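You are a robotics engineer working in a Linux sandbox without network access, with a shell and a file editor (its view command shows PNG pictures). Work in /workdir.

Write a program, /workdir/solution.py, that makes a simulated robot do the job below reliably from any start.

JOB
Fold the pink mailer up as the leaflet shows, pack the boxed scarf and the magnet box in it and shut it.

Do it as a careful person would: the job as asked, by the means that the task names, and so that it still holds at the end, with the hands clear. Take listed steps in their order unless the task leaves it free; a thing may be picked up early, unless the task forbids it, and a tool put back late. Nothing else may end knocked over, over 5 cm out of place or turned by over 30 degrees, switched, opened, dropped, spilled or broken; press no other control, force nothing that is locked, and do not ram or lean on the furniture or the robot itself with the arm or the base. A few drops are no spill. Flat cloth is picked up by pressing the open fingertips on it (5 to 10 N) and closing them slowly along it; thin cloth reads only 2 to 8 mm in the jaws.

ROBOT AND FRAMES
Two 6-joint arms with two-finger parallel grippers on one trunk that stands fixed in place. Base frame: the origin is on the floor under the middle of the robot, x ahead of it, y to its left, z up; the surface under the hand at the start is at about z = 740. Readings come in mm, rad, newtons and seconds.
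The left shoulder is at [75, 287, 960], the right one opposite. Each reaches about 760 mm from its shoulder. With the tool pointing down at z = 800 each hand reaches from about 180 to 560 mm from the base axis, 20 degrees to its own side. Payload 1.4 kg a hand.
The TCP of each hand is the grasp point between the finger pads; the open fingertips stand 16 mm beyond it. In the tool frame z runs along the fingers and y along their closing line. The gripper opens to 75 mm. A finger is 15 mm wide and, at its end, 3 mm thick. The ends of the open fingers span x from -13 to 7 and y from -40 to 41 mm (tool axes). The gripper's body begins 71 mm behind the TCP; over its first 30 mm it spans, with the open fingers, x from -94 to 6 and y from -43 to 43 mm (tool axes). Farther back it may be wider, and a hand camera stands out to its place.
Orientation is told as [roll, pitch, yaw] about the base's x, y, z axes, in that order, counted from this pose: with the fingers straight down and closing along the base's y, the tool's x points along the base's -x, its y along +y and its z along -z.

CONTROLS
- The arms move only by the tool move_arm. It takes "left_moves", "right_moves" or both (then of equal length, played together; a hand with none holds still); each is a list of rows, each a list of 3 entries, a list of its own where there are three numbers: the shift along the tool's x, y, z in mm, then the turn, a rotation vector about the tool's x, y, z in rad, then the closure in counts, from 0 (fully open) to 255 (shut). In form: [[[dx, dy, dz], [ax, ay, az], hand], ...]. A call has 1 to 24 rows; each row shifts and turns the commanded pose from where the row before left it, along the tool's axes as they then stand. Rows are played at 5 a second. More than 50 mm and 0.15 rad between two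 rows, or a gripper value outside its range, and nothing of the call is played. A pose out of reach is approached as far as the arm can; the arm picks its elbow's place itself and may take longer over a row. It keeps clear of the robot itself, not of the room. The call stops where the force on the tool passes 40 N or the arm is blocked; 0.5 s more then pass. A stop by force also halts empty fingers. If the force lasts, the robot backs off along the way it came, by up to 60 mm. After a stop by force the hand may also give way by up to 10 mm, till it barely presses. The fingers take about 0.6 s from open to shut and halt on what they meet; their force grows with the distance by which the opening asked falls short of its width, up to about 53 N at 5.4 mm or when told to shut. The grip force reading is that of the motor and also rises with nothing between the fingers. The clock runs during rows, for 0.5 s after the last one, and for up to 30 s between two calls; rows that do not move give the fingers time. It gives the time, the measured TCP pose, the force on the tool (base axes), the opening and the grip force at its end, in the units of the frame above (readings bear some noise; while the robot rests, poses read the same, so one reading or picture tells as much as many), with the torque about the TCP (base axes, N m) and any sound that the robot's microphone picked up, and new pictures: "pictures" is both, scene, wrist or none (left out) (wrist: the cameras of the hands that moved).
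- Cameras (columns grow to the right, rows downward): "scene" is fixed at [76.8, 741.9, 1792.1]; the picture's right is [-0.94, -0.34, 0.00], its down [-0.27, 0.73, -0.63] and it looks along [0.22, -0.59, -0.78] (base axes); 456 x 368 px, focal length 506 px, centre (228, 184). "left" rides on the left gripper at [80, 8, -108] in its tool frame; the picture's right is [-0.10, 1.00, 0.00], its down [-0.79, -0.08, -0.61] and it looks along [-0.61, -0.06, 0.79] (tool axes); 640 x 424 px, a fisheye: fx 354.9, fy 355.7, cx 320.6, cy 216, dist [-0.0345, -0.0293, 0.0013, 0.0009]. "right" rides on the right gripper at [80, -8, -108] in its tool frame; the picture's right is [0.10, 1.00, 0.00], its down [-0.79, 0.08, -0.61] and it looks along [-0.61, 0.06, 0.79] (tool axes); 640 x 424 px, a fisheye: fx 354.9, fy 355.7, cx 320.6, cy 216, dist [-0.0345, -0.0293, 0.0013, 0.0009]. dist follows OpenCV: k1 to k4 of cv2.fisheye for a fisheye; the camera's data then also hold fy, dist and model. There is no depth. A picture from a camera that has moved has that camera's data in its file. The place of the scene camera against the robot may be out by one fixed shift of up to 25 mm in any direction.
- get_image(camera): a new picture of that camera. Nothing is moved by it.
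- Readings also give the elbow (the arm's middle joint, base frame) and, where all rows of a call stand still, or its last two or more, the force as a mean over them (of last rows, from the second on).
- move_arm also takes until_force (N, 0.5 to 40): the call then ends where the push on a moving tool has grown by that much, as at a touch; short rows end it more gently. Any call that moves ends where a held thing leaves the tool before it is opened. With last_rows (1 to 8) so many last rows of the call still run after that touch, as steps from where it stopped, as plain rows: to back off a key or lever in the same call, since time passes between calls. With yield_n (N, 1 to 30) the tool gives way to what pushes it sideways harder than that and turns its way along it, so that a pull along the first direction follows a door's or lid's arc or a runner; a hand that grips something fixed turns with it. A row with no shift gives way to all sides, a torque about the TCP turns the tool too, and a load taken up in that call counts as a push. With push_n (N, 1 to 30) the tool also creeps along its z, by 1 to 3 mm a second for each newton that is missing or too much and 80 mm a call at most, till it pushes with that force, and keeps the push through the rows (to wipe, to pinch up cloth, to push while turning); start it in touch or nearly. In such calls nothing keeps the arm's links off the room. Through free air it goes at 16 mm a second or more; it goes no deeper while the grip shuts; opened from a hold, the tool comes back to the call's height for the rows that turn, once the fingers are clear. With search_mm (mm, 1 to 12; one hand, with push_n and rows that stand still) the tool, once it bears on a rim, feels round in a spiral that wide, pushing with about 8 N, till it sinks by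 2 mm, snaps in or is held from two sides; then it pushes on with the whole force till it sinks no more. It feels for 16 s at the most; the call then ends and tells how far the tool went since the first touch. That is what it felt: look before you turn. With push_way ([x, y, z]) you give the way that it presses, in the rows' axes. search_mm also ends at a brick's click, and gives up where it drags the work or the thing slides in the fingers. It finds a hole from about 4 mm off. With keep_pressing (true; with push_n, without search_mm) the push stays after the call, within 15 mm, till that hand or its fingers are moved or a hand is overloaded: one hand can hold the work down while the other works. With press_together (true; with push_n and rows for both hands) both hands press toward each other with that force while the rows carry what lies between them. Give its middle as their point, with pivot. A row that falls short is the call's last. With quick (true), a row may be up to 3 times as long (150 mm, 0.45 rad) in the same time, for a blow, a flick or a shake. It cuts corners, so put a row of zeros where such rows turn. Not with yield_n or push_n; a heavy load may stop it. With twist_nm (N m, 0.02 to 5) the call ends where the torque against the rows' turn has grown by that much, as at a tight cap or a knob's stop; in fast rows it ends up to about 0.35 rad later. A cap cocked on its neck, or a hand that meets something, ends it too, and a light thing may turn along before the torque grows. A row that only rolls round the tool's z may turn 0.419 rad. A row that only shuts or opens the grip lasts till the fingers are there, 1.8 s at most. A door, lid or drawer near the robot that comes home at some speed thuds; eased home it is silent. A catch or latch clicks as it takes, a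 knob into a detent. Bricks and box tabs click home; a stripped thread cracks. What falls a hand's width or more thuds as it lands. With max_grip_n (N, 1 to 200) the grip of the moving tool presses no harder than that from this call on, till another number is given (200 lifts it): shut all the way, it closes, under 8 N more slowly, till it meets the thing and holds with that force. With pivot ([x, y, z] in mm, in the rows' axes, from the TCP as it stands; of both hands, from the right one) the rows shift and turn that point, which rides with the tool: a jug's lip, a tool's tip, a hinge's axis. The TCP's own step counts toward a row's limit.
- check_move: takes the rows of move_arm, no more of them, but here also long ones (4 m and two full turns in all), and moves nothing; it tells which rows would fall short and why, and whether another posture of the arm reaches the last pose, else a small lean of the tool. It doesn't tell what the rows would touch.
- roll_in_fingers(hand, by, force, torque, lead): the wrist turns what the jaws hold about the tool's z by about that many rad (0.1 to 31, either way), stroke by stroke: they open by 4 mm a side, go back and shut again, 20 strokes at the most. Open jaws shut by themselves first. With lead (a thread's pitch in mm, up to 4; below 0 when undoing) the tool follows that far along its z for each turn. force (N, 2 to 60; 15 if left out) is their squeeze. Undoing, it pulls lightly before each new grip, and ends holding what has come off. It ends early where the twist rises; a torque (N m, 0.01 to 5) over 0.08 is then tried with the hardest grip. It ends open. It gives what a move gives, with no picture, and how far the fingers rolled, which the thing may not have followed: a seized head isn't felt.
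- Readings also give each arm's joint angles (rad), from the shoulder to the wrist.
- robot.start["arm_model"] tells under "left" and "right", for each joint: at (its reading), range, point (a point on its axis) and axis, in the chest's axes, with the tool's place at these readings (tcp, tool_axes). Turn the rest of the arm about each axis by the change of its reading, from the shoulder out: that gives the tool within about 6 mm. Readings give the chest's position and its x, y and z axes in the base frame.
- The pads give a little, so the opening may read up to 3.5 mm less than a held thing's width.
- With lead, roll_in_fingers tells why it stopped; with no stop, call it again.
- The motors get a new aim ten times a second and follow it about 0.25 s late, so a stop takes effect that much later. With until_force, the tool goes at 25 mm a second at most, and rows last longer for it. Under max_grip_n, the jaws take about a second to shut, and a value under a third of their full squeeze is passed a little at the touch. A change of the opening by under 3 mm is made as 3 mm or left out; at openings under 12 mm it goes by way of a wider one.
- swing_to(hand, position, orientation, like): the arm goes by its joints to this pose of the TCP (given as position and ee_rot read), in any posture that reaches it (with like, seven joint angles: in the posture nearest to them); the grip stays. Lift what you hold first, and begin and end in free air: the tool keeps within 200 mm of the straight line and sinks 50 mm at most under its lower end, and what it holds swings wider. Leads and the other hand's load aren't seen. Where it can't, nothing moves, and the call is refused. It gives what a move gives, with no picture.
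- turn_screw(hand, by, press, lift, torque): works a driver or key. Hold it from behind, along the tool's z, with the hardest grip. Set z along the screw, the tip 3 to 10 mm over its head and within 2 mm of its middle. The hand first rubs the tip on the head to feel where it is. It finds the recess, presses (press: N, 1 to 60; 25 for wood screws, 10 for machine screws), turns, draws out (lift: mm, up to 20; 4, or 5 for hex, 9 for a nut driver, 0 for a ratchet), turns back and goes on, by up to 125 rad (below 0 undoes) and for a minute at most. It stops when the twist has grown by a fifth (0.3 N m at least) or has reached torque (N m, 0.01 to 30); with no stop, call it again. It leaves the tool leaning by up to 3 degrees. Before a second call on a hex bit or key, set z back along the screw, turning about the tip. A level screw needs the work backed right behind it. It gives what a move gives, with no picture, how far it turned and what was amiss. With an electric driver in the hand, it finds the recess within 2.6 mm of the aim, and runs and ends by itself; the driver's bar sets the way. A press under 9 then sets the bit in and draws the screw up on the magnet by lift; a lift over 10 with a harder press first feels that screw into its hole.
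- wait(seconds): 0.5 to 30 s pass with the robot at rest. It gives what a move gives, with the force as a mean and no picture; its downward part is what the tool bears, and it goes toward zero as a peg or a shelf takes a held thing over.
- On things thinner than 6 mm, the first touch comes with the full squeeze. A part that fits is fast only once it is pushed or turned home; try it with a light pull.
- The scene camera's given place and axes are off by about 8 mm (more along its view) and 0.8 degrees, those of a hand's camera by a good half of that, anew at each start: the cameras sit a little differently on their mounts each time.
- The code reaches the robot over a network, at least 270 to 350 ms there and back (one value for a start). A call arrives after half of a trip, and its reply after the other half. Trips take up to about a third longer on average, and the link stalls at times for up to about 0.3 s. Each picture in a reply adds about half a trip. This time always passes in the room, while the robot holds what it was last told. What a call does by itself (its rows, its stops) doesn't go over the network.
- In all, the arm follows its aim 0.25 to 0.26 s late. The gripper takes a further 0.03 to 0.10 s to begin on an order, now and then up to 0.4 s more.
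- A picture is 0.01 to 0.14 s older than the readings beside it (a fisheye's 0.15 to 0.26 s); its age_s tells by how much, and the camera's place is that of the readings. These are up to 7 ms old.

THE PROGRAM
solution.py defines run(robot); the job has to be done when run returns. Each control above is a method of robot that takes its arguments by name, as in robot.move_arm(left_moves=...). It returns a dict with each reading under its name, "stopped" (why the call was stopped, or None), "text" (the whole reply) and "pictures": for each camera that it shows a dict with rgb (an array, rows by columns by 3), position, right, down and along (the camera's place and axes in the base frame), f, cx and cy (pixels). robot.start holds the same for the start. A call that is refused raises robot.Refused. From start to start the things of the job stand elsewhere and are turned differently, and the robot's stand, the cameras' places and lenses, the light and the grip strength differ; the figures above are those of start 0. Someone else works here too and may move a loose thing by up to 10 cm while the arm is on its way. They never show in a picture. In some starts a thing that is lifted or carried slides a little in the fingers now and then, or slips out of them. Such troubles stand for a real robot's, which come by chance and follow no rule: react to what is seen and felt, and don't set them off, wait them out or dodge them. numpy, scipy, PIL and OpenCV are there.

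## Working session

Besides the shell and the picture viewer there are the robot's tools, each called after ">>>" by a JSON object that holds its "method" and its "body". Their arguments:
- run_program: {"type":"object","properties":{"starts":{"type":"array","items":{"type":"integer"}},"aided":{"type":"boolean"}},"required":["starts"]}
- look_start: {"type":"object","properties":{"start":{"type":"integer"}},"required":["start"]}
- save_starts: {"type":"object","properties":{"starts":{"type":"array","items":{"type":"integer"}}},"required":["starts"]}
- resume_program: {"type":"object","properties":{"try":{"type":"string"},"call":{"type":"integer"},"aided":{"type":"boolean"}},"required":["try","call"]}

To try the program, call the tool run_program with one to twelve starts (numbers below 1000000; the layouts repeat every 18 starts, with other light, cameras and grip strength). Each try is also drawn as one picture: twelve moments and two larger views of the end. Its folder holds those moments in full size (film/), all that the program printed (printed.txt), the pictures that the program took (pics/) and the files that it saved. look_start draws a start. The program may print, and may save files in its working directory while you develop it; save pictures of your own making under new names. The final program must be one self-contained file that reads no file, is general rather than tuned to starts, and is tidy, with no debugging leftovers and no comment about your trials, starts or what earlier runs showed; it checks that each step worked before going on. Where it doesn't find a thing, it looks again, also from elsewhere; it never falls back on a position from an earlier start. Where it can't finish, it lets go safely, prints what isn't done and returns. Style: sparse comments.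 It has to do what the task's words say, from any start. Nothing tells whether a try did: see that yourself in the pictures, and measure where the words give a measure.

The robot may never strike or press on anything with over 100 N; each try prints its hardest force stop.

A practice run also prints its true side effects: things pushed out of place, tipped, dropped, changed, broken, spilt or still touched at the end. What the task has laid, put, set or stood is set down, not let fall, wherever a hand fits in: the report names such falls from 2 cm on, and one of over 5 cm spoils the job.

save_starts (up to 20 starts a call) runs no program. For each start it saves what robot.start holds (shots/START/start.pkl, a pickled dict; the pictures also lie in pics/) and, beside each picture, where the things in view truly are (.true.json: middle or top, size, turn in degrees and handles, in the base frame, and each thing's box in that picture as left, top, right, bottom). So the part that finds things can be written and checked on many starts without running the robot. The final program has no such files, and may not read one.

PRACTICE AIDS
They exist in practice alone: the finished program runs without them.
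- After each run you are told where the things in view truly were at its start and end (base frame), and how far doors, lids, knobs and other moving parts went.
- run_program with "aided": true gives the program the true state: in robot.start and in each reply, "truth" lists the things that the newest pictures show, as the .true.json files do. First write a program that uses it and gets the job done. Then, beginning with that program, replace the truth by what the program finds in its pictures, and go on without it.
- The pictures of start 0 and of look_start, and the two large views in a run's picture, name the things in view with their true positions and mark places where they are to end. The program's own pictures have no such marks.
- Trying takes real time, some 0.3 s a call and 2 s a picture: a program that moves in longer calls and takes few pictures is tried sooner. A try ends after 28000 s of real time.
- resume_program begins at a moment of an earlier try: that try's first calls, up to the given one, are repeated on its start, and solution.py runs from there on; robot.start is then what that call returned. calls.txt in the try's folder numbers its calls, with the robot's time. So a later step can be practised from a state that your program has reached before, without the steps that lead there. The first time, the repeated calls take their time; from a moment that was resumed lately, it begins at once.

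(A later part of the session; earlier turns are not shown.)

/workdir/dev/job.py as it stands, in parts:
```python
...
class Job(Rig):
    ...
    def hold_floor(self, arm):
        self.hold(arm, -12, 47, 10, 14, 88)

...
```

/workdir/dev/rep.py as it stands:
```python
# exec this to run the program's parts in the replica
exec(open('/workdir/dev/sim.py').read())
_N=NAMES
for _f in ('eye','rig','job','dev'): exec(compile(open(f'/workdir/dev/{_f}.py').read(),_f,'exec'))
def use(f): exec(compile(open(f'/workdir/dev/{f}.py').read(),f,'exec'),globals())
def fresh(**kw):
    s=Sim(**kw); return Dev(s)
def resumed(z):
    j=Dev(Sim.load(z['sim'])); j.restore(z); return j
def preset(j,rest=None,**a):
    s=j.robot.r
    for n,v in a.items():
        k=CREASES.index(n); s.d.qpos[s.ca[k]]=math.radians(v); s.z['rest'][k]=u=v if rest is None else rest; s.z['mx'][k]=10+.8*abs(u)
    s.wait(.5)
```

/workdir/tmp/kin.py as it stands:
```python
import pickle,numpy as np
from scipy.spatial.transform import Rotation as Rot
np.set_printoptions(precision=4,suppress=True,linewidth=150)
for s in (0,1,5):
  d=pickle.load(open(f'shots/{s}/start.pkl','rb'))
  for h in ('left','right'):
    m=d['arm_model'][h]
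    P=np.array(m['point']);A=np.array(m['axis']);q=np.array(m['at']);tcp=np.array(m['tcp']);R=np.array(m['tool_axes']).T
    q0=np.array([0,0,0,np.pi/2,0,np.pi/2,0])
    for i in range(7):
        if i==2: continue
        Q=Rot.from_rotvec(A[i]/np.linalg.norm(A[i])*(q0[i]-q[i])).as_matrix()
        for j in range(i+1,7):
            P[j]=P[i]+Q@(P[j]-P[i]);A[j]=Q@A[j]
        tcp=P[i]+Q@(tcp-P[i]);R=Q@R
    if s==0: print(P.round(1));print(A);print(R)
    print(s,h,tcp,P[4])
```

```bash
cd /workdir && cat dev/dev.py dev/x9.py dev/var.py dev/flt.sh dev/film.py mk.sh tmp/cl.sh
```

```text
# ---- development only: truth, logs, resume, replica
import pickle, sys, glob, traceback, os
np.set_printoptions(precision=1, suppress=True, linewidth=170)
TN = {'front wall': 'front', 'back wall': 'back', 'lid': 'lid', 'tuck flap': 'tuck'}
for _a, _b in (('left', 'L'), ('right', 'R')):
    TN.update({_a + ' ' + k: v + _b for k, v in (('front ear', 'fear'), ('back ear', 'bear'), ('outer wall', 'outer'), ('wall top', 'top'), ('inner wall', 'inner'), ('lid wing', 'wing'))})
IDS = {(385, 270): 0, (508, 365): 1, (441, 331): 2, (455, 356): 3, (388, 288): 4, (502, 302): 5, (438, 378): 6, (431, 229): 7, (367, 272): 8, (460, 415): 9, (496, 217): 10, (449, 257): 11, (518, 343): 12, (505, 341): 13, (527, 293): 14, (498, 335): 15, (524, 275): 16, (457, 341): 17}
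def start_id(robot):
    for t in robot.start.get('truth', []):
        if t['name'] == 'boxed scarf': return IDS.get((int(t['centre'][0]), int(t['centre'][1])))
def brief(a): return ' '.join(f'{k}{v:.0f}' for k, v in a.items() if abs(v) > 1.5)
def overlay(view, camera, angles, k=2):
    im = cv2.resize(view.rgb[..., ::-1], None, fx=k, fy=k, interpolation=cv2.INTER_CUBIC); S = Sight(view)
    i, local, _, _, pink = S.outline(camera, angles); at = S.place(camera, angles, i, local)[2]
    for p, c in zip((at + .5) * k - .5, pink): cv2.circle(im, (int(p[0] * 16), int(p[1] * 16)), 20, (255, 0, 0) if c else (0, 120, 255), -1, cv2.LINE_AA, 4)
    return im
class Tap:
    def __init__(s, robot): s.r = robot; s.start = robot.start; s.n = 0; s.Refused = robot.Refused; s.truth = {}; s.things = {}; s.eat(robot.start)
    def eat(s, r):
        if 'sim' in r: s.truth = dict(r['sim']['ang']); s.sim = r['sim']
        for t in r.get('truth', []):
            if 'now' in t: s.truth[TN[t['name'][12:]]] = t['now']
            else: s.things[t['name']] = t
    def __getattr__(s, name):
        f = getattr(s.r, name)
        if not callable(f): return f
        def call(**kw):
            r = f(**kw); s.n += 1; s.eat(r)
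            for l in r['text'].split('\n'):
                if l and not l.startswith(('clock', 'left_', 'right_', 'chest', 'left joints', 'right joints', 'stops so far')) and name != 'get_image': print('   !', s.n, l[:200])
            return r
        return call
class Dev(Job):
    AIDED = True
    def __init__(s, robot):
        s.replica = 'sim' in robot.start
        super().__init__(Tap(robot)); s.shots = []; s.states = []; s.id = start_id(robot); s.done = None; s.rng = np.random.default_rng(1)
        if not s.replica and robot.start['clock'] > 0:
            for f in sorted(glob.glob('/workdir/runs/*/states.pkl'))[::-1]:
                hit = [z for z in pickle.load(open(f, 'rb')) if abs(z['clock'] - robot.start['clock']) < .11 and np.allclose(z['pos'], robot.start['left_position'] + robot.start['right_position'], atol=.6)]
                if hit: s.restore(hit[-1]); print('resumed', f, s.done); break
            else: raise SystemExit('no state')
    def state(s, name):
        return dict(done=name, n=s.robot.n, id=s.id, truth=dict(s.robot.truth), things=s.robot.things, clock=s.last['clock'], pos=s.last['left_position'] + s.last['right_position'],
                    rig=pickle.dumps({k: v for k, v in s.__dict__.items() if k in s.KEEP}), arms=pickle.dumps([{k: v for k, v in a.__dict__.items() if k != 'rig'} for a in s.arms]))
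    KEEP = ('bias', 'drift', 'mailer', 'angles', 'heard', 'home', 'items')
    def restore(s, z):
        s.__dict__.update(pickle.loads(z['rig'])); s.done, s.robot.n, s.id = z['done'], z['n'], z['id']; s.robot.truth = {**z['truth'], **s.robot.truth}; s.robot.things = {**z['things'], **s.robot.things}
        for a, d in zip(s.arms, pickle.loads(z['arms'])): a.__dict__.update(d)
    def mark(s, name):
        s.last = s.robot.wait(seconds=.5); z = s.state(name); print(f'=== {name} call {s.robot.n} t {s.last["clock"]:.0f}', brief(s.robot.truth))
        if s.replica:
            z['sim'] = s.robot.r.dump(); print('   hits', ' '.join(f'{k}={v[0]:.0f}@{v[1]}' for k, v in s.robot.r.hits.items())); s.robot.r.hits.clear(); z['frame'] = len(s.robot.r.film or []); print('   frame', z['frame'])
        s.states.append(z)
    def save(s):
        if not s.replica: pickle.dump(s.states, open('states.pkl', 'wb')); pickle.dump(s.shots, open('shots.pkl', 'wb'))
    def true_mailer(s):
        if s.replica: M = s.robot.sim['M']; return frame(rz(math.degrees(math.atan2(M[1, 0], M[0, 0]))), [*M[:2, 3], 740])
        t = s.robot.things['pink mailer']; return frame(rz(t['yaw'] + 90), [*t['centre'][:2], 740])
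    def where(s):
        if s.replica: M = s.robot.sim['M']; return f'M {M[:2,3].round()} {math.degrees(math.atan2(M[1,0],M[0,0])):.0f} tilt {math.degrees(math.acos(min(1,M[2,2]))):.0f}'
        t = s.robot.things.get('pink mailer'); return f"M {t['centre'][:2]} {t['yaw']+90:.0f} tilt {t['tilt']}" if t else ''
    def note(s, arm, text='', pic=True):
        if pic and not s.replica:
            r = s.robot.get_image(camera=arm.name); s.shots.append(dict(n=s.robot.n, arm=arm.name, pic=r['pictures'][arm.name], camera=inv(s.mailer) @ arm.in_base() @ arm.lens, lens=arm.lens, truth=dict(s.robot.truth), note=text, things=dict(s.robot.things)))
        print(f' {s.robot.n}' + (f' f{len(s.robot.r.film)}' if s.replica else ''), f'{arm.name[0]} {text} tip', arm.tip(), 'o', arm.opening, 'F', s.last[arm.name + '_contact_force'], brief(s.robot.truth), s.where())
    def true_item(s, name):
        if s.replica: M = s.robot.sim['items'][name]; return frame(rz(math.degrees(math.atan2(M[1, 0], M[0, 0]))), M[:3, 3]), math.degrees(math.acos(min(1, M[2, 2])))
        t = s.robot.things[name]; return frame(rz(t['yaw']), t['centre']), t['tilt']
    def find(s, arm, name):
        s.note(arm, 'find ' + name); U, tilt = s.true_item(name); U = inv(s.true_mailer()) @ U
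        s.items[name] = s.mailer @ U; print('    item', U[:3, 3], round(math.degrees(math.atan2(U[1, 0], U[0, 0]))), 'tilt', round(tilt))
    @property
    def items(s):
        if '_items' not in s.__dict__: s._items = {n: s.true_item(n)[0] for n in ITEMS}
        return s._items
    def survey(s):
        if not s.AIDED: return super().survey()
        s.mailer = s.true_mailer(); s.home = s.mailer.copy()
        if s.replica:
            s.go({a: [pose((-30, 110, 110), 10, 15, 180)] for a in s.arms}, still=1)
            for a in s.arms: s.look(a)
        else: s.calibrate()
    def look(s, arm, *a, **kw):
        before = arm.tip()
        if s.replica:
            s.last = s.robot.wait(seconds=.5); sim = s.robot.sim; s.angles.update(sim['ang'])
            U = inv(s.true_mailer()) @ sim['hand'][arm.name] @ frame(rm(s.rng.normal(size=3) * .003), s.rng.normal(size=3) * .5); s.fuse(arm, U); r = None
        else:
            pic = s.robot.get_image(camera=arm.name)['pictures'][arm.name]
            if s.AIDED: s.mailer = s.true_mailer() @ getattr(s, 'bias', np.eye(4))
            z = dict(n=s.robot.n, arm=arm.name, pic=pic, camera=inv(s.mailer) @ arm.in_base() @ arm.lens, lens=arm.lens, truth=dict(s.robot.truth), prior=dict(s.angles), args=(a, kw), things=dict(s.robot.things))
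            s.shots.append(z)
            if s.AIDED:
                s.angles.update(s.robot.truth); A = vec(*s.angles.values()); loose = 5 if arm.seen else 15
                r = Sight(View(pic)).fit(z['camera'], A, loose, np.full(16, .5), (30, 20, 12, 8, 5, 3, 3) if arm.seen else (50, 40, 30, 20, 12, 8, 5, 3, 3))
                if r['hits'].sum() > 25: s.fuse(arm, r['camera'] @ inv(arm.lens)); s.bias = inv(s.true_mailer()) @ s.mailer
            else: r = s.see(arm, View(pic), *a, **kw)
            z['fit'] = r
        print(f' {s.robot.n} {arm.name[0]} look', f"{r['hits'].sum():.0f}/{r['shown'].sum():.0f}" if r else '', 'tip', arm.tip(), 'moved', arm.tip() - before, brief(s.robot.truth), s.where())
        return r
def harness(robot, body, cls=Dev):
    keep = sys.stdout; sys.stdout = open('out.txt', 'w', buffering=1); job = None
    try: job = cls(robot); body(job)
    except BaseException: traceback.print_exc(file=sys.stdout, limit=-4); print(traceback.format_exc()[-300:], file=keep)
    finally:
        if job: job.save()
        sys.stdout.close(); sys.stdout = keep

def s_survey(j): j.survey(); j.square(True)
def s_back(j): j.back_wall()
def s_square(j): j.park(*j.arms); j.square()
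def s_front(j): j.front_wall()
def s_fover(j):
    j.front_over()
    if j.replica: preset(j, 83, front=88); preset(j, 84, back=74); j.look(j.worker())
def s_ears1(j):
    w = j.worker(); j.park(w); j.unhold(w.other); j.hold_floor(w.other); j.sweep_ear(w, -1); j.sweep_ear(w, 1); j.park(w)
def s_ears2(j):
    w = j.worker().other; j.unhold(w); j.hold_floor(w.other); j.sweep_ear(w, -1); j.sweep_ear(w, 1); j.park(w)
def s_nudge(j):
    w = j.worker().other; [j.nudge(w, e) for e, n in ((-1, 'front'), (1, 'back')) if j.angles[n] < 83]; j.park(w)
def s_side1(j): j.roll_side(j.worker().other)
def s_side2(j): w = j.worker(); j.unhold(w); j.roll_side(w)
def s_seat(j): w = j.worker(); j.lean_lid(w); j.leave_wall(w.other); j.seat_walls()
def s_pack(j): j.pack('boxed scarf', CARD); j.pack('magnet box', CARD + 18)
def s_wings(j): j.fold_wings()
def s_tuck(j): j.fold_tuck()
def s_lower(j): j.lower_lid()
def s_shut(j): j.shut_lid()
STEPS = [s_survey, s_back, s_square, s_front, s_fover, s_ears1, s_ears2, s_nudge, s_side1, s_side2, s_seat, s_pack, s_wings, s_tuck, s_lower, s_shut]
def body(j, until=None):
    names = [f.__name__ for f in STEPS]
    for f in STEPS[names.index(j.done) + 1 if j.done else 0:]:
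        f(j); j.mark(f.__name__)
        if f.__name__ == until: break
def run(robot): harness(robot, body)
# python dev/var.py script from until tags [override ...]: replica runs, two at a time; the last override's states are kept with SAVE=1
import sys,io,contextlib,os,re
os.environ['OMP_NUM_THREADS']=os.environ['OPENBLAS_NUM_THREADS']='1'
exec(open('/workdir/dev/rep.py').read()); use(sys.argv[1])
CASES=dict(a=dict(at=(381,-130),mu=(.8,.45),mp=1.3,seed=0),b=dict(at=(481,20),mu=(.8,.45),mp=1.3,seed=1),c=dict(at=(331,-80),mu=(1.1,.45),mp=1.0,seed=2),d=dict(at=(381,70),mu=(.9,.35),mp=1.15,seed=3),
  e=dict(at=(431,-30),mu=(1.,.55),mp=1.4,seed=4),f=dict(at=(431,20),mu=(.8,.4),mp=1.1,seed=5),g=dict(at=(481,-80),mu=(1.,.45),mp=1.2,seed=6),h=dict(at=(431,-130),mu=(.9,.5),mp=1.2,seed=7))
frm,until,tags=sys.argv[2:5]; overs=sys.argv[5:] or ['']
def one(t):
    tag,over=t; buf=io.StringIO()
    with contextlib.redirect_stdout(buf):
        exec(over,globals()); np.set_printoptions(precision=1, suppress=True, linewidth=170)
        j=fresh(**CASES[tag]) if frm=='-' else resumed(pickle.load(open(f'/workdir/tmp/st_{tag}_{frm}.pkl','rb')))
        if 'PRE' in globals(): PRE(j)
        try: body(j,until)
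        except Trouble as e: print('=== TROUBLE',e,[f.name for f in traceback.extract_tb(e.__traceback__)][3:],brief(j.robot.truth)); print('   hits',' '.join(f'{k}={v[0]:.0f}@{v[1]}' for k, v in j.robot.r.hits.items()))
        except Exception: print('=== '+traceback.format_exc(limit=-3))
    if over==overs[-1]:
        if os.environ.get('SAVE','1')=='1':
            for z in j.states: pickle.dump(z,open(f'/workdir/tmp/st_{tag}_{z["done"]}.pkl','wb'))
        pickle.dump((j.robot.r.dump(),j.robot.r.film),open(f'/workdir/tmp/film_{tag}.pkl','wb'))
    open(f'/workdir/tmp/{tag}.txt','w').write(buf.getvalue())
    keep=os.environ.get('SHOW','===|hits|!')
    return '\n'.join(tag+' '+l[:int(os.environ.get('W',230))] for l in buf.getvalue().split('\n') if re.search(keep,l) and l.strip()!='hits')
import multiprocessing as mp
with mp.get_context('fork').Pool(2,maxtasksperchild=1) as P:
    jobs=[(t,o) for o in overs for t in tags]
    for (t,o),r in zip(jobs,P.imap(one,jobs,1)):
        if t==tags[0] and o: print('##',o[:150])
        print(r,flush=True)
sed 's/wing[LR]-[0-9]*//; s/[fb]ear[LR][7-9][0-9] //g; s/[lr]_f0:floor=[0-9@]* //g; s/[lr]_f0:\(table\|[fb]ear.\|inner.\|outer.\)=[0-9@]* *//g; s/[^ ]*=[0-4]@[0-9]* *//g; s/ tilt 0//; s/outer\(.\)90 top.90 inner.90/LATCH\1/g' | grep -v -e '! [0-9]* heard' -e 'ears1 call' -e survey -e 'hits *$' -e 's_front'
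# python dev/film.py tag frames views [span] [at]
import sys
exec(open('/workdir/dev/sim.py').read())
b,film=pickle.load(open(f'/workdir/tmp/film_{sys.argv[1]}.pkl','rb')); s=Sim.load(b); s.film=film
fr=[min(i,len(film)-1) for i in eval(sys.argv[2])]
s.sheet(fr,eval(sys.argv[3]),span=float(sys.argv[4]) if len(sys.argv)>4 else 420,at=eval(sys.argv[5]) if len(sys.argv)>5 else (0,0,70),size=280,cols=5)
cd /workdir/dev; cat kin.py cam.py model.py eye.py rig.py job.py dev.py $1.py > ../solution.py
sed 's/wing[LR]-*[0-9]* //g; s/[fb]ear[LR][7-9][0-9] //g; s/ tilt 0//; s/\.0\b//g' | cut -c1-${1:-170}
```

```bash
cd /workdir && cat dev/kin.py dev/cam.py dev/eye.py
```

```text
import math
import re
import numpy as np
import cv2
from scipy.optimize import least_squares
from scipy.spatial.transform import Rotation as Rot

R0 = np.diag([-1.0, 1.0, -1.0])
SIDE = {'left': 1, 'right': -1}
LIMITS = np.array([[-2.583, 3.019], [-1.536, 2.059], [0.035, 3.054],
                   [-1.536, 1.536], [0.035, 3.107], [-2.059, 2.059]])
FORE, FORE_UP = math.hypot(245, 60), math.atan2(60, 245)


def vec(*a):
    return np.array(a, float)


def unit(v):
    return np.asarray(v, float) / np.linalg.norm(v)


def rm(v):
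    return cv2.Rodrigues(np.asarray(v, float))[0]


def rv(R):
    return Rot.from_matrix(R).as_rotvec()


def rx(deg):
    return rm([math.radians(deg), 0, 0])


def ry(deg):
    return rm([0, math.radians(deg), 0])


def rz(deg):
    return rm([0, 0, math.radians(deg)])


def frame(R=np.eye(3), p=(0, 0, 0)):
    T = np.eye(4)
    T[:3, :3], T[:3, 3] = R, p
    return T


def inv(T):
    return frame(T[:3, :3].T, -T[:3, :3].T @ T[:3, 3])


def apply(T, pts):
    return np.asarray(pts, float) @ T[:3, :3].T + T[:3, 3]


def links(hand, q):
    """Shoulder, elbow, wrist and wrist-centre points and the tool's pose at these joint angles."""
    s = SIDE[hand]
    R = rm([0, 0, -s * q[0]])
    shoulder = vec(60, 300 * s, 960) + R @ [20, 0, 0]
    R = R @ rm([0, q[1], 0])
    elbow = shoulder + R @ [0, 0, 264]
    R = R @ rm([0, q[2] - math.pi / 2, 0])
    wrist = elbow + R @ [245, 0, 60]
    R = R @ rm([0, q[3], 0])
    centre = wrist + R @ [74, 0, 0]
    R = R @ rm([0, 0, s * (q[4] - math.pi / 2)]) @ rm([-s * q[5], 0, 0]) @ ry(90)
    return shoulder, elbow, wrist, centre, frame(R, centre + R @ [44, 0, 166.3])


def joints(hand, T):
    """Joint angles for a tool pose and their least distance from a limit (below 0: out of reach)."""
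    s = SIDE[hand]
    R = T[:3, :3]
    w = T[:3, 3] - R @ [44, 0, 166.3] - [60, 300 * s, 960]
    az = math.atan2(w[1], w[0])
    L = rm([0, 0, -az]) @ R
    z = L[:, 2]
    pitch = math.atan2(-z[2], z[0])
    yaw = math.asin(np.clip(z[1], -1, 1))
    x = (rm([0, pitch, 0]) @ rm([0, 0, yaw])).T @ L[:, 0]
    roll = math.atan2(x[1], -x[2])
    r = math.hypot(w[0], w[1]) - 20 - 74 * math.cos(pitch)
    h = w[2] + 74 * math.sin(pitch)
    d = math.hypot(r, h)
    c = (d * d - 264 ** 2 - FORE ** 2) / (2 * 264 * FORE)
    bend = math.acos(np.clip(c, -1, 1))
    q1 = math.atan2(r, h) - math.atan2(FORE * math.sin(bend), 264 + FORE * math.cos(bend))
    q2 = bend + FORE_UP
    q = vec(-s * az, q1, q2, pitch - q1 - q2 + math.pi / 2, math.pi / 2 + s * yaw, -s * roll)
    slack = min((q - LIMITS[:, 0]).min(), (LIMITS[:, 1] - q).min(), (508 - d) / 100)
    return q, slack


class View:
    """A picture with its lens and its place as the robot reads it."""

    def __init__(self, pic):
        self.rgb = np.asarray(pic['rgb'])
        self.f = vec(pic['f'], pic.get('fy', pic['f']))
        self.c = vec(pic['cx'], pic['cy'])
        self.dist = pic.get('dist') if pic.get('model') == 'fisheye' else None
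        u, _, vt = np.linalg.svd(np.c_[pic['right'], pic['down'], pic['along']])
        self.pose = frame(u @ vt, pic['position'])

    def bend(self, t):
        k, u = self.dist, t * t
        return t * (1 + u * (k[0] + u * (k[1] + u * (k[2] + u * k[3]))))

    def project(self, p):
        if self.dist is None:
            return p[..., :2] / np.maximum(p[..., 2:], 1) * self.f + self.c
        r = np.hypot(p[..., 0], p[..., 1]) + 1e-9
        t = np.minimum(np.arctan2(r, p[..., 2]), 1.45)
        return p[..., :2] * (self.bend(t) / r)[..., None] * self.f + self.c

    def rays(self, px):
        m = (np.asarray(px, float) - self.c) / self.f
        if self.dist is None:
            d = np.concatenate([m, np.ones_like(m[..., :1])], -1)
            return d / np.linalg.norm(d, axis=-1, keepdims=True)
        r = np.hypot(m[..., 0], m[..., 1]) + 1e-9
        grid = np.linspace(0, 1.45, 600)
        t = np.interp(r, self.bend(grid), grid)
        return np.concatenate([m * (np.sin(t) / r)[..., None], np.cos(t)[..., None]], -1)


NAMES = list(PANELS)
SLOTS = [vec((17.6 * a, 79.3 * b, 1), (38.9 * a, 79.3 * b, 1), (38.9 * a, 83.5 * b, 1), (17.6 * a, 83.5 * b, 1))
         for a in (1, -1) for b in (1, -1)]


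def rim_samples(pitch=4.5):
    """Rows of panel, x, y, outward normal, and the panel across a crease (-1 at a cut edge, -2 at a slot)."""
    rows = []
    loops = [(name, vec(*PANELS[name][3]), 1) for name in NAMES] + [('floor', slot, -1) for slot in SLOTS]
    for name, loop, sense in loops:
        ends = np.roll(loop, -1, 0)
        turn = sense * np.sign((loop[:, 0] * ends[:, 1] - loop[:, 1] * ends[:, 0]).sum())
        near = [n for n in NAMES if name == PANELS[n][0] or n == PANELS[name][0]]
        for a, b in zip(loop, ends):
            d = b[:2] - a[:2]
            out, count = unit([d[1], -d[0]]) * turn, max(1, round(np.linalg.norm(d) / pitch))
            for k in range(count):
                p = a[:2] + d * (k + .5) / count
                across = [NAMES.index(n) for n in near if not a[2] and
                          cv2.pointPolygonTest(np.float32(PANELS[n][3])[:, :2].copy(), tuple(p + out), False) > 0]
                rows.append([NAMES.index(name), *p, *out, across[0] if across else -1 if sense > 0 else -2])
    return np.array(rows)


def half_planes():
    out = np.tile(vec(0, 0, -1), (len(NAMES), 12, 1))
    for k, name in enumerate(NAMES):
        hull = cv2.convexHull(np.float32(PANELS[name][3])[:, :2].copy())[:, 0].astype(float)
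        for i, (a, b) in enumerate(zip(hull, np.roll(hull, -1, 0))):
            n = unit([b[1] - a[1], a[0] - b[0]])
            out[k, i] = *n, -n @ a
    return out


def lineage(name):
    return [] if name == 'floor' else [name] + lineage(PANELS[name][0])


RIM, BOUNDS = rim_samples(), half_planes()
OWNER, ACROSS = RIM[:, 0].astype(int), RIM[:, 5].astype(int)
MOVES = np.array([[c in lineage(n) for c in CREASES] for n in NAMES])


def crossings(eye, points, F):
    """For each panel, how far beyond each point (mm) the sight line meets it; nan where it misses."""
    e = np.einsum('kji,kj->ki', F[:, :3, :3], eye - F[:, :3, 3]) - [0, 0, CARD / 2]
    far = np.linalg.norm(points - eye, axis=1)
    d = ((points - eye) / far[:, None]) @ F[:, :3, :3]
    t = -e[:, None, 2] / (d[..., 2] + 1e-9)
    at = e[:, None, :2] + d[..., :2] * t[..., None]
    inside = (at @ BOUNDS[:, :, :2].transpose(0, 2, 1) + BOUNDS[:, None, :, 2]).max(-1) < 0
    return np.where(inside & (t > 0), t - far, np.nan)


def strip(img, at, normal, steps):
    P = (at[:, None] + normal[:, None] * steps[:, None]).astype('float32')
    return cv2.remap(img, P[..., 0], P[..., 1], cv2.INTER_LINEAR)


class Sight:
    """Fits the camera's place and the crease angles to the mailer's edges in one picture."""

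    def __init__(self, view):
        self.view = view
        rgb = cv2.GaussianBlur(view.rgb.astype('float32'), (0, 0), .7)
        dark = cv2.morphologyEx((view.rgb.max(-1) < 80).astype('uint8'), cv2.MORPH_OPEN, np.ones((7, 7)))
        dark = cv2.dilate(dark, np.ones((7, 7)))
        dark[:3], dark[-3:], dark[:, :3], dark[:, -3:] = 1, 1, 1, 1
        self.layers = np.dstack([rgb[..., 0] - rgb[..., 1], rgb[..., 1], 1 - dark]).astype('float32')

    def outline(self, camera, angles):
        """The rim samples that should show as edges, their places and what lies behind them."""
        F = np.array(list(fold(dict(zip(CREASES, angles))).values()))
        eye, R = camera[:3, 3], F[OWNER, :3, :3]
        height = np.einsum('ki,ki->k', F[:, :3, 2], eye - F[:, :3, 3]) - CARD / 2
        local = np.c_[RIM[:, 1:3], CARD * (height[OWNER] > 0)]
        P = np.einsum('nij,nj->ni', R, local) + F[OWNER, :3, 3]
        out = np.einsum('nij,nj->ni', R[:, :, :2], RIM[:, 3:5])
        along = np.cross(out, R[:, :, 2])
        ray = P - eye
        far = np.linalg.norm(ray, axis=1)
        side = np.cross(along, ray)
        side *= (np.sign((side * out).sum(1)) / np.linalg.norm(side, axis=1))[:, None]
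        keep = (ACROSS < 0) | (height[OWNER] * height[ACROSS] < 0)
        keep &= (abs(height[OWNER]) > .1 * far) & (ray @ camera[:3, 2] > .3 * far)
        i = np.flatnonzero(keep)
        inner = crossings(eye, P[i] - .8 * out[i], F)
        inner[OWNER[i], np.arange(len(i))] = np.nan
        i = i[~(inner < 1).any(0)]
        beyond = crossings(eye, P[i] + 2.5 * side[i], F)
        clear = ~(beyond < -3).any(0)
        bare = np.isnan(beyond).all(0) | (ACROSS[i] == -2)
        faced = (ACROSS[i] == -1) & ((ray[i] * out[i]).sum(1) < -.35 * far[i])
        i, bare, faced = i[clear], bare[clear], faced[clear]
        return i, local[i], along[i], side[i], bare | faced

    def place(self, camera, angles, i, local):
        F = np.array(list(fold(dict(zip(CREASES, angles))).values()))
        P = np.einsum('nij,nj->ni', F[OWNER[i], :3, :3], local) + F[OWNER[i], :3, 3]
        return F, P, self.view.project(apply(inv(camera), P))

    def match(self, camera, angles, reach):
        i, local, along, side, pink = self.outline(camera, angles)
        _, P, at = self.place(camera, angles, i, local)
        t, s = (self.view.project(apply(inv(camera), P + d)) - at for d in (along, side))
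        n = np.c_[-t[:, 1], t[:, 0]] / (np.linalg.norm(t, axis=1)[:, None] + 1e-9)
        n *= np.sign((n * s).sum(1))[:, None]
        steps = np.arange(-reach - 1, reach + 1.01, .5)
        g = strip(self.layers, at, n, steps)
        drop = g[:, :-4] - g[:, 4:]
        edge = np.where(pink[:, None], drop[..., 0] / 14, np.hypot(drop[..., 0], drop[..., 1]) / 9)
        edge *= (g[:, 2:-2, 2] > .9) & (g[:, :-4, 0] > 12)
        k = np.clip((np.sqrt(np.maximum(edge, 0)) * (1 - .4 * (steps[2:-2] / reach) ** 2)).argmax(1), 1, edge.shape[1] - 2)
        lo, mid, hi = (edge[np.arange(len(i)), k + d] for d in (-1, 0, 1))
        off = steps[2:-2][k] + .5 * np.clip((hi - lo) / (2 * (2 * mid - hi - lo) + 1e-6), -.5, .5)
        shown = g[:, len(steps) // 2, 2] > .9
        return i, local, n, at + n * off[:, None], off, (mid > 1) * np.where(pink, 1, .5), shown * np.where(pink, 1, .5)

    def fit(self, camera, angles, loose, spread, reaches):
        """loose: how far the fingertip may be out (mm); spread: the same for each angle (degrees)."""
        first, guess = camera, angles
        sigma = np.r_[[loose * .004] * 3, [loose] * 3, spread]
        for reach in reaches:
            i, local, n, found, _, weight, _ = self.match(camera, angles, reach)
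            for _ in range(3):
                F, P, at = self.place(camera, angles, i, local)
                r = ((at - found) * n).sum(1)
                grad = np.stack([((self.view.project(apply(inv(camera), P + d)) - at) * n).sum(1)
                                 for d in np.eye(3) * .1], 1) * 10
                axes = np.array([F[k + 1, :3, :3] @ [*PANELS[c][2], 0] for k, c in enumerate(CREASES)])
                hinges = np.array([apply(F[k + 1], [*PANELS[c][1], CARD / 2]) for k, c in enumerate(CREASES)])
                bend = np.cross(P, grad) @ axes.T - grad @ np.cross(axes, hinges).T
                J = np.c_[-np.cross(P - camera[:3, 3], grad), -grad, np.radians(bend) * MOVES[OWNER[i]]]
                w = weight / (1 + (r / (reach / 5)) ** 2) / (reach / 2) ** 2
                error = np.r_[rv(camera[:3, :3] @ first[:3, :3].T), camera[:3, 3] - first[:3, 3], angles - guess]
                H = J.T @ (J * w[:, None]) + np.diag(sigma ** -2)
                x = np.linalg.solve(H, -J.T @ (r * w) - error / sigma ** 2)
                camera, angles = frame(rm(x[:3]) @ camera[:3, :3], camera[:3, 3] + x[3:6]), angles + x[6:]
        i, _, _, _, off, weight, shown = self.match(camera, angles, 3)
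        hits = weight * (abs(off) < 1.3)
        return dict(camera=camera, angles=angles, doubt=np.sqrt(np.diag(np.linalg.inv(H)))[6:],
                    hits=np.bincount(OWNER[i], hits, len(NAMES)), shown=np.bincount(OWNER[i], shown, len(NAMES)))


def nominal_lens(s):
    along = unit([-.6088, -.0596 * s, .7911])
    right = unit([-.0975 * s, .9952, 0])
    right = unit(right - along * (right @ along))
    return frame(np.c_[right, np.cross(along, right), along], [80, 7.8 * s + 1, -107.5])


def finger_outline(opening):
    corners = vec((9.1, 21.6, -58), (9.1, 21.4, -52), (9.1, 6, -15.2), (9.1, 1.44, 10.75), (9.1, -.9, 10.75),
                  (-2.9, -.9, 10.75), (-32.8, .15, -25))
    rows = []
    for s in (1, -1):
        V = (corners + [0, opening / 2, 0]) * [1, s, 1]
        for a, b, n in zip(V, V[1:], (3, 14, 10, 1, 4, 14) if opening > 30 else (3, 14, 10, 1)):
            rows += [np.r_[a + (b - a) * (k + 1) / (n + 1), unit(b - a) * s] for k in range(n)]
    return np.array(rows)


def find_lens(s, shots):
    """The camera's place on the gripper, from the fingers' outline in (picture, opening) pairs."""
    base = nominal_lens(s)

    def lens(x):
        return frame(rm(x[:3] * .002) @ base[:3, :3], base[:3, 3] + x[3:])

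    def shown(view, rows, x):
        at = view.project(apply(inv(lens(x)), rows[:, :3]))
        t = view.project(apply(inv(lens(x)), rows[:, :3] + rows[:, 3:])) - at
        n = np.c_[-t[:, 1], t[:, 0]] / np.linalg.norm(t, axis=1)[:, None]
        return at + n * .55, n

    def misfit(x, matches):
        return np.concatenate([((shown(view, rows, x)[0] - found) * n).sum(1) * good
                               for view, rows, found, n, good in matches] + [x * .25])

    x = np.zeros(6)
    for reach in (26, 14, 8, 5, 3):
        matches, steps = [], np.arange(-reach, reach + .01, .25)
        for view, opening in shots:
            rows = finger_outline(opening)
            at, n = shown(view, rows, x)
            g = strip(cv2.GaussianBlur(view.rgb.astype('float32'), (0, 0), .7), at, n, steps)
            rise = g[:, 6:] - g[:, :-6]
            edge = np.linalg.norm(rise, axis=-1) * (rise.sum(-1) > 0)
            matches.append((view, rows, at + n * steps[3:-3][edge.argmax(1)][:, None], n, edge.max(1) > 20))
        x = least_squares(misfit, x, loss='soft_l1', f_scale=reach / 8, args=(matches,)).x
    return lens(x)
```

```bash
cd /workdir && sed -i 's/self.hold(arm, -12, 47, 10, 14, 88)/self.hold(arm, -15, 49, 9, 20, 91)/' dev/job.py && time SHOW='===|hits|!' python dev/var.py x9 s_ears1 s_seat abcd | sh dev/flt.sh
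```

```text
a === s_ears2 call 181 t 292 front81 back80 lid2  bearR87
a    hits GAP w2-cam=36@110 
a === s_nudge call 193 t 319 front91 back91 lid2  bearR87
a    hits r_f0:front=7@228 
a === s_side1 call 212 t 352 front89 back89 lid2  LATCHR
a    hits r_f1:innerR=7@376 GAP fing-1_2-fing1_1=29@401 r_f2:lid=26@400 GAP fing-1_2-fing1_2=19@404 GAP fing-1_2-rail=7@407 
a === s_side2 call 234 t 390 front89 back89 LATCHL  LATCHR
a    hits GAP fing-1_2-rail=13@426 GAP w2-w2=23@430 l_f1:innerL=6@518 l_f2:outerL=8@564 r_f2:outerR=8@552
a === s_seat call 257 t 421 front86 back83 lid-17 LATCHL  LATCHR
a    hits GAP w2-w2=35@569 r_f2:innerR=5@591 r_f0:topR=30@644 l_f0:topL=32@644
b === s_ears2 call 205 t 323 front82 back84 lid3 
b === s_nudge call 212 t 337 front91 back84 lid3 
b === s_side1 call 231 t 370 front90 back84 lid3 LATCHL 
b    hits GAP fing-1_1-fing1_2=29@353 GAP fing-1_2-fing1_2=23@355 GAP rail-fing1_2=17@356 GAP 
b === s_side2 call 252 t 408 front89 back84 lid3 LATCHL LATCHR 
b    hits GAP GAP w2-rail=37@383 l_f2:outerL=8@502
b === s_seat call 275 t 438 front88 back83 lid-17 LATCHL LATCHR 
b    hits GAP w2-w2=20@514 GAP w2-rail=37@529 l_f0:topL=11@592 r_f0:topR=27@590
c === s_ears2 call 150 t 256 front82 back86  bearR86
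c    hits GAP w2-cam=30@111 r_f1:bearR=10@142
c === s_nudge call 157 t 270 front91 back86  bearR86
c === s_side1 call 176 t 304 front90 back86  LATCHR
c    hits GAP fing-1_2-fing1_1=33@347 GAP fing-1_2-fing1_2=22@351 GAP fing-1_2-rail=8@356 
c === s_side2 call 198 t 342 front90 back86 LATCHL  LATCHR
c    hits GAP fing-1_2-rail=14@374 GAP w2-w2=26@378 l_f1:innerL=8@469 l_f2:outerL=6@511 r_f2:outerR=7@500
c === s_seat call 221 t 372 front90 back83 lid-16 LATCHL  LATCHR
c    hits GAP w2-w2=35@516 r_f0:topR=28@561 l_f0:topL=23@591
d === s_ears2 call 182 t 294 front80 back81 
d === s_nudge call 194 t 320 front91 back91 
d    hits l_f0:front=8@227 
d === s_side1 call 213 t 353 front90 back90 LATCHL 
d    hits GAP fing-1_1-fing-1_2=40@399 GAP fing-1_1-fing1_2=33@401 GAP fing-1_2-fing1_2=25@404 GAP rail-fing1_2=12@406 GAP rail-fing-1_2=10@
d === s_side2 call 235 t 392 front89 back89 LATCHL LATCHR 
d    hits GAP w2-w2=18@427 r_f2:outerR=11@550 l_f2:outerL=9@553
d === s_seat call 258 t 422 front88 back83 lid-16 LATCHL LATCHR 
d    hits GAP w2-w2=30@569 l_f0:topL=29@654 r_f0:topR=28@645
real	1m11.050s
user	2m17.166s
sys	0m0.246s
```

```bash
cd /workdir && time SAVE=0 SHOW='side1|hits|!|TROU' python dev/var.py x9 s_ears1 s_side1 ad "Job.hold_floor=lambda s,a: s.hold(a,4,50,8,21,90)" "Job.hold_floor=lambda s,a: s.hold(a,-8,50,9,21,90)"  "Job.hold_floor=lambda s,a: s.hold(a,-15,53,9,20,91)" "Job.hold_floor=lambda s,a: s.hold(a,-15,51,9,24,91)"| sh dev/flt.sh; time SHOW='===|hits|!' python dev/var.py x9 s_seat s_shut abcd | sh dev/flt.sh
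```

```text
## Job.hold_floor=lambda s,a: s.hold(a,4,50,8,21,90)
a === s_side1 call 211 t 351 front90 back87  LATCHR wingR3
a    hits GAP fing-1_2-fing1_1=31@398 GAP fing-1_2-fing1_2=24@401 GAP fing-1_2-rail=11@405 
d    hits l_f0:front=7@227 
d === s_side1 call 213 t 353 front90 back88 LATCHL 
d    hits GAP fing-1_1-fing1_2=35@402 GAP fing-1_2-fing1_2=31@404 GAP rail-fing1_2=13@407 GAP w2-w2=15@409
## Job.hold_floor=lambda s,a: s.hold(a,-8,50,9,21,90)
a === s_side1 call 206 t 338 front90 back84 lid2  LATCHR
a    hits GAP fing-1_2-fing1_1=30@347 GAP fing-1_2-fing1_2=25@349 GAP fing-1_2-rail=11@353 
d    hits l_f0:front=8@227 
d === s_side1 call 213 t 353 front90 back90 LATCHL 
d    hits GAP fing-1_1-fing1_2=33@402 GAP fing-1_2-fing1_2=28@404 GAP rail-fing1_2=21@405 GAP rail-fing-1_2=13@407 
## Job.hold_floor=lambda s,a: s.hold(a,-15,53,9,20,91)
a    hits GAP w2-cam=39@110 
a    hits r_f0:front=7@226 
a === s_side1 call 212 t 352 front89 back89 lid2  LATCHR
a    hits GAP fing-1_2-fing1_1=34@401 r_f2:lid=17@400 GAP fing-1_2-fing1_2=25@403 GAP fing-1_2-rail=13@406 
d    hits l_f0:front=7@227 
d === s_side1 call 213 t 353 front90 back90 LATCHL 
d    hits GAP fing-1_1-fing1_2=37@401 GAP fing-1_2-fing1_2=29@404 GAP rail-fing1_2=16@406 GAP rail-fing-1_2=14@407 GAP w2-w2=17@410
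## Job.hold_floor=lambda s,a: s.hold(a,-15,51,9,24,91)
a === s_side1 call 206 t 338 front90 back85 lid2  LATCHR
a    hits GAP fing-1_2-fing1_1=39@346 GAP fing-1_2-fing1_2=30@349 GAP fing-1_2-rail=16@353 
d === s_side1 call 209 t 342 front91 back84 LATCHL 
d    hits GAP fing-1_2-fing1_2=33@356 GAP rail-fing1_2=20@360 
a === s_pack call 293 t 475 front86 back83 lid-17 LATCHL  LATCHR
a    hits l_f0:boxed scarf=10@30 r_f0:magnet box=31@136
a === TROUBLE the left arm does not reach [131. 148. 163.] ['fold_wings', 'go', 'route', 'within_reach'] front86 back83 lid-17 LATCHL  LATCHR
b === s_pack call 311 t 493 front88 back83 lid-17 LATCHL LATCHR 
b    hits l_f0:boxed scarf=31@32 r_f0:magnet box=14@118
b === TROUBLE the right arm does not reach [136. 145. 162.] ['fold_wings', 'go', 'route', 'within_reach'] front88 back83 lid-17 LATCHL LATCHR 
c === TROUBLE the left arm does not reach [413. 359.  45.] ['pack', 'settle', 'within_reach'] front90 back83 lid-16 LATCHL  LATCHR
c    hits r_f0:topR=28@7 
d === TROUBLE the left arm does not reach [ 1.  0. 79.] ['pack', 'settle', 'within_reach'] front89 back83 lid-18 LATCHL LATCHR 
d    hits l_f0:topL=5@0 l_f2:innerL=7@30 l_f0:boxed l_rail:topL=5@30 l_f1:back=17@30 l_f1:innerL=22@44 l_f0:back=13@31 
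real	1m0.797s
user	1m56.727s
sys	0m0.155s

real	0m7.736s
user	0m12.861s
sys	0m0.086s
```

```bash
cd /workdir && sed -i 's/self.hold(arm, -15, 49, 9, 20, 91)/self.hold(arm, -14, 51, 9, 23, 91)/' dev/job.py && cat tmp/c.txt tmp/d.txt tmp/a.txt | sh tmp/cl.sh 200 | sed 's/outer.90 top.90 inner.90//g'
```

```text
 222 f10 l find boxed scarf tip [ 37.6 378.8  96. ] o 75 F [-9.4, -0.8, -0.8] front90 back83 lid-16   M [ 313. -286.] 43 tilt 18
    item [413.2 359.    9. ] -114
=== TROUBLE the left arm does not reach [413. 359.  45.] ['pack', 'settle', 'within_reach'] front90 back83 lid-16  
   hits r_f0:topR=28@7 r_f0:outerR=1@10
 259 f8 l find boxed scarf tip [-33.3 292.1 103.8] o 75 F [-8.7, -4.1, 0.6] front89 back83 lid-16   M [312. 267.] -35
    item [  2.8 170.2   9. ] -37
 261 f18 l find boxed scarf tip [ -5.6 170.   43.8] o 75 F [7.5, 1.1, 1.1] front89 back83 lid-18   M [317. 227.] -33 tilt 63
    item [-18.5 201.1   9. ] -39
 265 f34 l gripped tip [-28.3 198.7   9.9] o 9.7 F [-0.1, -1.2, 5.5] front89 back83 lid-18   M [306. 278.] -43 tilt 30
 267 l look  tip [49.3 84.9 81.3] moved [54.4 89.  -1. ] front89 back83 lid-18   M [323. 160.] -93 tilt 27
=== TROUBLE the left arm does not reach [ 1.  0. 79.] ['pack', 'settle', 'within_reach'] front89 back83 lid-18   wingR-25
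   hits l_f0:topL=5@0 l_f2:wingL=1@11 l_f2:innerL=7@30 l_f0:boxed scarf=1@27 l_rail:topL=5@30 l_f1:back=17@30 l_f1:innerL=22@44 l_f0:innerL=7@34 l_f0:back=13@31 l_f0:outerL=30@50 l_f2:outerL=2@44
 258 f15 l find boxed scarf tip [ 15.4 339.   95.8] o 75 F [-9.5, 0.5, -0.7] front86 back83 lid-17   M [ 429. -139.] 1
    item [ 16.4 345.8   9. ] -116
 260 f22 l find boxed scarf tip [ 16.1 345.2  42.2] o 75 F [6, -2.6, 0.3] front86 back83 lid-17   M [ 429. -139.] 1
    item [ 16.4 345.8   9. ] -116
 263 f34 l gripped tip [ 16.8 345.2   6.5] o 54.2 F [2.1, 0.3, 4.2] front86 back83 lid-17   M [ 429. -139.] 1
 265 l look  tip [ 7.7 -1.2 88.5] moved [ 1.5  0.1 -1.2] front86 back83 lid-17   M [ 429. -139.] 1
 269 f69 l down tip [ 2.1 -1.4 18.2] o 54.2 F [1.4, -0.1, 7.5] front86 back83 lid-17   M [ 429. -139.] 1
 273 l look  tip [ 2.1 -2.9 82.7] moved [-0.4  0.7 -0.4] front86 back83 lid-17   M [ 429. -139.] 1
 273 f80 l find boxed scarf tip [ 2.1 -2.9 82.7] o 60.9 F [-5.3, 5.2, -4.8] front86 back83 lid-17   M [ 429. -139.] 1
    item [ 2.3 -2.  11.9] -90
 275 f102 r find magnet box tip [-33.5 309.5 102. ] o 75 F [1.9, 0.7, 4.8] front86 back83 lid-17   M [ 429. -139.] 1
    item [ -25.1 -310.8    8. ] -78
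 277 f109 r find magnet box tip [-28.1 310.5  42.3] o 75 F [9.2, -4.6, -0.5] front86 back83 lid-17   M [ 429. -139.] 1
    item [ -25.1 -310.8    8. ] -78
 281 f124 r gripped tip [-27.5 310.5   7.3] o 47.1 F [1.8, -0.9, 4.4] front86 back83 lid-17   M [ 429. -139.] 1
 283 r look  tip [-3.1 -6.3 82.8] moved [0.1 0.4 1.3] front86 back83 lid-17   M [ 429. -139.] 1
 287 f155 r down tip [-2.9 -0.8 31.2] o 46.2 F [1.7, 0.2, 9.8] front86 back83 lid-17   M [ 429. -139.] 1
 291 r look  tip [-7.9  0.1 82.5] moved [-0.6 -0.5 -0.6] front86 back83 lid-17   M [ 429. -139.] 1
 291 f165 r find magnet box tip [-7.9  0.1 82.5] o 52.9 F [-2.1, 0.7, -4.7] front86 back83 lid-17   M [ 429. -139.] 1
    item [-2.5 -0.4 28.9] -90
=== s_pack call 293 t 475 front86 back83 lid-17  
   hits l_f0:boxed scarf=10@30 r_f0:magnet box=31@136
   frame 175
=== TROUBLE the left arm does not reach [131. 148. 163.] ['fold_wings', 'go', 'route', 'within_reach'] front86 back83 lid-17  
   hits 
```

```bash
cd /workdir && SHOW='hits|!|TROU' python dev/var.py x9 s_ears1 s_seat cd | sh dev/flt.sh; sed -n '/=== s_side2/,$p' tmp/c.txt | sh tmp/cl.sh 200 | sed 's/outer.90 top.90 inner.90//g';  sed -n '/=== s_side2/,$p' tmp/d.txt | sh tmp/cl.sh 200 | sed 's/outer.90 top.90 inner.90//g'
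```

```text
c    hits GAP fing-1_2-fing1_1=37@348 GAP fing-1_2-fing1_2=29@350 GAP fing-1_2-rail=14@355 
c    hits GAP fing-1_2-rail=20@374 GAP fing1_2-rail=27@377 l_f1:innerL=7@469 GAP w2-w2=31@494 l_f2:outerL=5@512 r_f2:out
c    hits GAP w2-w2=35@516 r_f0:topR=28@607 l_f0:topL=24@591
d    hits l_f1:bearL=5@146
d    hits GAP fing-1_1-fing1_2=39@353 GAP fing-1_2-fing1_2=31@356 GAP rail-fing1_2=17@359 
d    hits GAP rail-fing1_2=24@378 GAP w2-w2=26@498 l_f2:outerL=8@50
d    hits GAP w2-w2=30@521 l_f0:topL=30@606 r_f0:topR=31@597
=== s_side2 call 198 t 342 front90 back86  
   hits l_f0:floor=21@373 r_f0:outerR=21@499 r_f0:innerR=20@464 GAP fing-1_2-rail=20@374 GAP fing1_2-rail=27@377 l_f0:table=13@410 l_f0:innerL=16@502 l_f1:innerL=7@469 l_f0:outerL=23@509 GAP w2-w2=31@
   frame 512
 201 f543 l lid leant tip [116.9  57.2 114.5] o 0 F [-8.2, 5.8, 3] front90 back83 lid-37   M [429. -89.] 11
 206 l look  tip [-2.6 81.7 71.1] moved [2.2 1.2 1.1] front90 back83 lid-16   M [421. -94.] 10
 209 r look  tip [-14.3  85.4  65.1] moved [ 0.4  1.8 -0.3] front90 back83 lid-16   M [421. -94.] 10
 214 f591 l seated tip [-5.6 81.6 66.4] o 4.2 F [2.9, -5.6, 26.3] front90 back83 lid-16   M [421. -94.] 10
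 215 f595 r seated tip [-13.2  85.1  65. ] o 6.9 F [-1.1, -1.5, 26.2] front90 back83 lid-16   M [422. -93.] 10
 218 l look  tip [  3.5 138.2 119.9] moved [25.9 30.7 -0.9] front89 back83 lid-16   M [ 400. -127.] 10 tilt 6
 219 r look  tip [ -7.1  81.  119.8] moved [2.5 0.3 0.5] front89 back83 lid-16   M [ 400. -127.] 10 tilt 7
=== s_seat call 221 t 372 front89 back83 lid-16  
   hits r_f0:outerR=16@514 r_f0:innerR=20@535 GAP w2-w2=35@516 r_f2:innerR=3@521 l_f0:lid=3@543 r_f0:floor=15@550 r_f0:topR=28@607 l_f0:topL=24@591
   frame 608
=== s_side2 call 231 t 380 front87 back85   wingR-29
   hits r_f0:floor=23@377 l_f0:outerL=21@502 l_f0:innerL=19@491 GAP rail-fing1_2=24@378 r_f2:fearR=2@379 GAP w2-w2=26@498 r_f0:table=13@414 r_f0:innerR=16@507 r_f1:innerR=4@468 r_f0:outerR=20@509 r_f2
   frame 516
 234 f547 r lid leant tip [115.6  56.9 113.2] o 0 F [-9.3, -5.3, 3.1] front87 back83 lid-40   M [434.  77.] -4
 239 l look  tip [-16.4  84.6  66. ] moved [-1.9 -0.5  0.6] front87 back83 lid-17   M [431.  78.] -2
 242 r look  tip [-10.3  80.3  68.1] moved [-0.4 -0.9 -0.7] front87 back83 lid-17   M [436.  77.] -3
 247 f595 l seated tip [-10.   83.2  65.2] o 6.8 F [-3.3, 1, 28.4] front87 back83 lid-17   M [437.  76.] -3
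 248 f599 r seated tip [-3.6 83.5 66.5] o 4.3 F [-1.2, 2.4, 24.5] front87 back83 lid-17   M [440.  79.] -3 tilt 3
 251 l look  tip [-10.   79.7 121.3] moved [ 20.1 -31.8  -1. ] front87 back83 lid-17   M [415. 111.] -2 tilt 6
 252 r look  tip [ -1.5 141.  121.4] moved [1.  2.2 0.6] front87 back83 lid-17   M [414. 111.] -2 tilt 7
=== s_seat call 254 t 411 front87 back83 lid-17   wingR-29
   hits l_f0:outerL=14@533 l_f0:innerL=19@519 GAP w2-w2=30@521 r_f0:lid=4@547 l_f2:innerL=4@541 l_f0:floor=17@554 l_f0:topL=30@606 r_f0:topR=31@597
   frame 612
```

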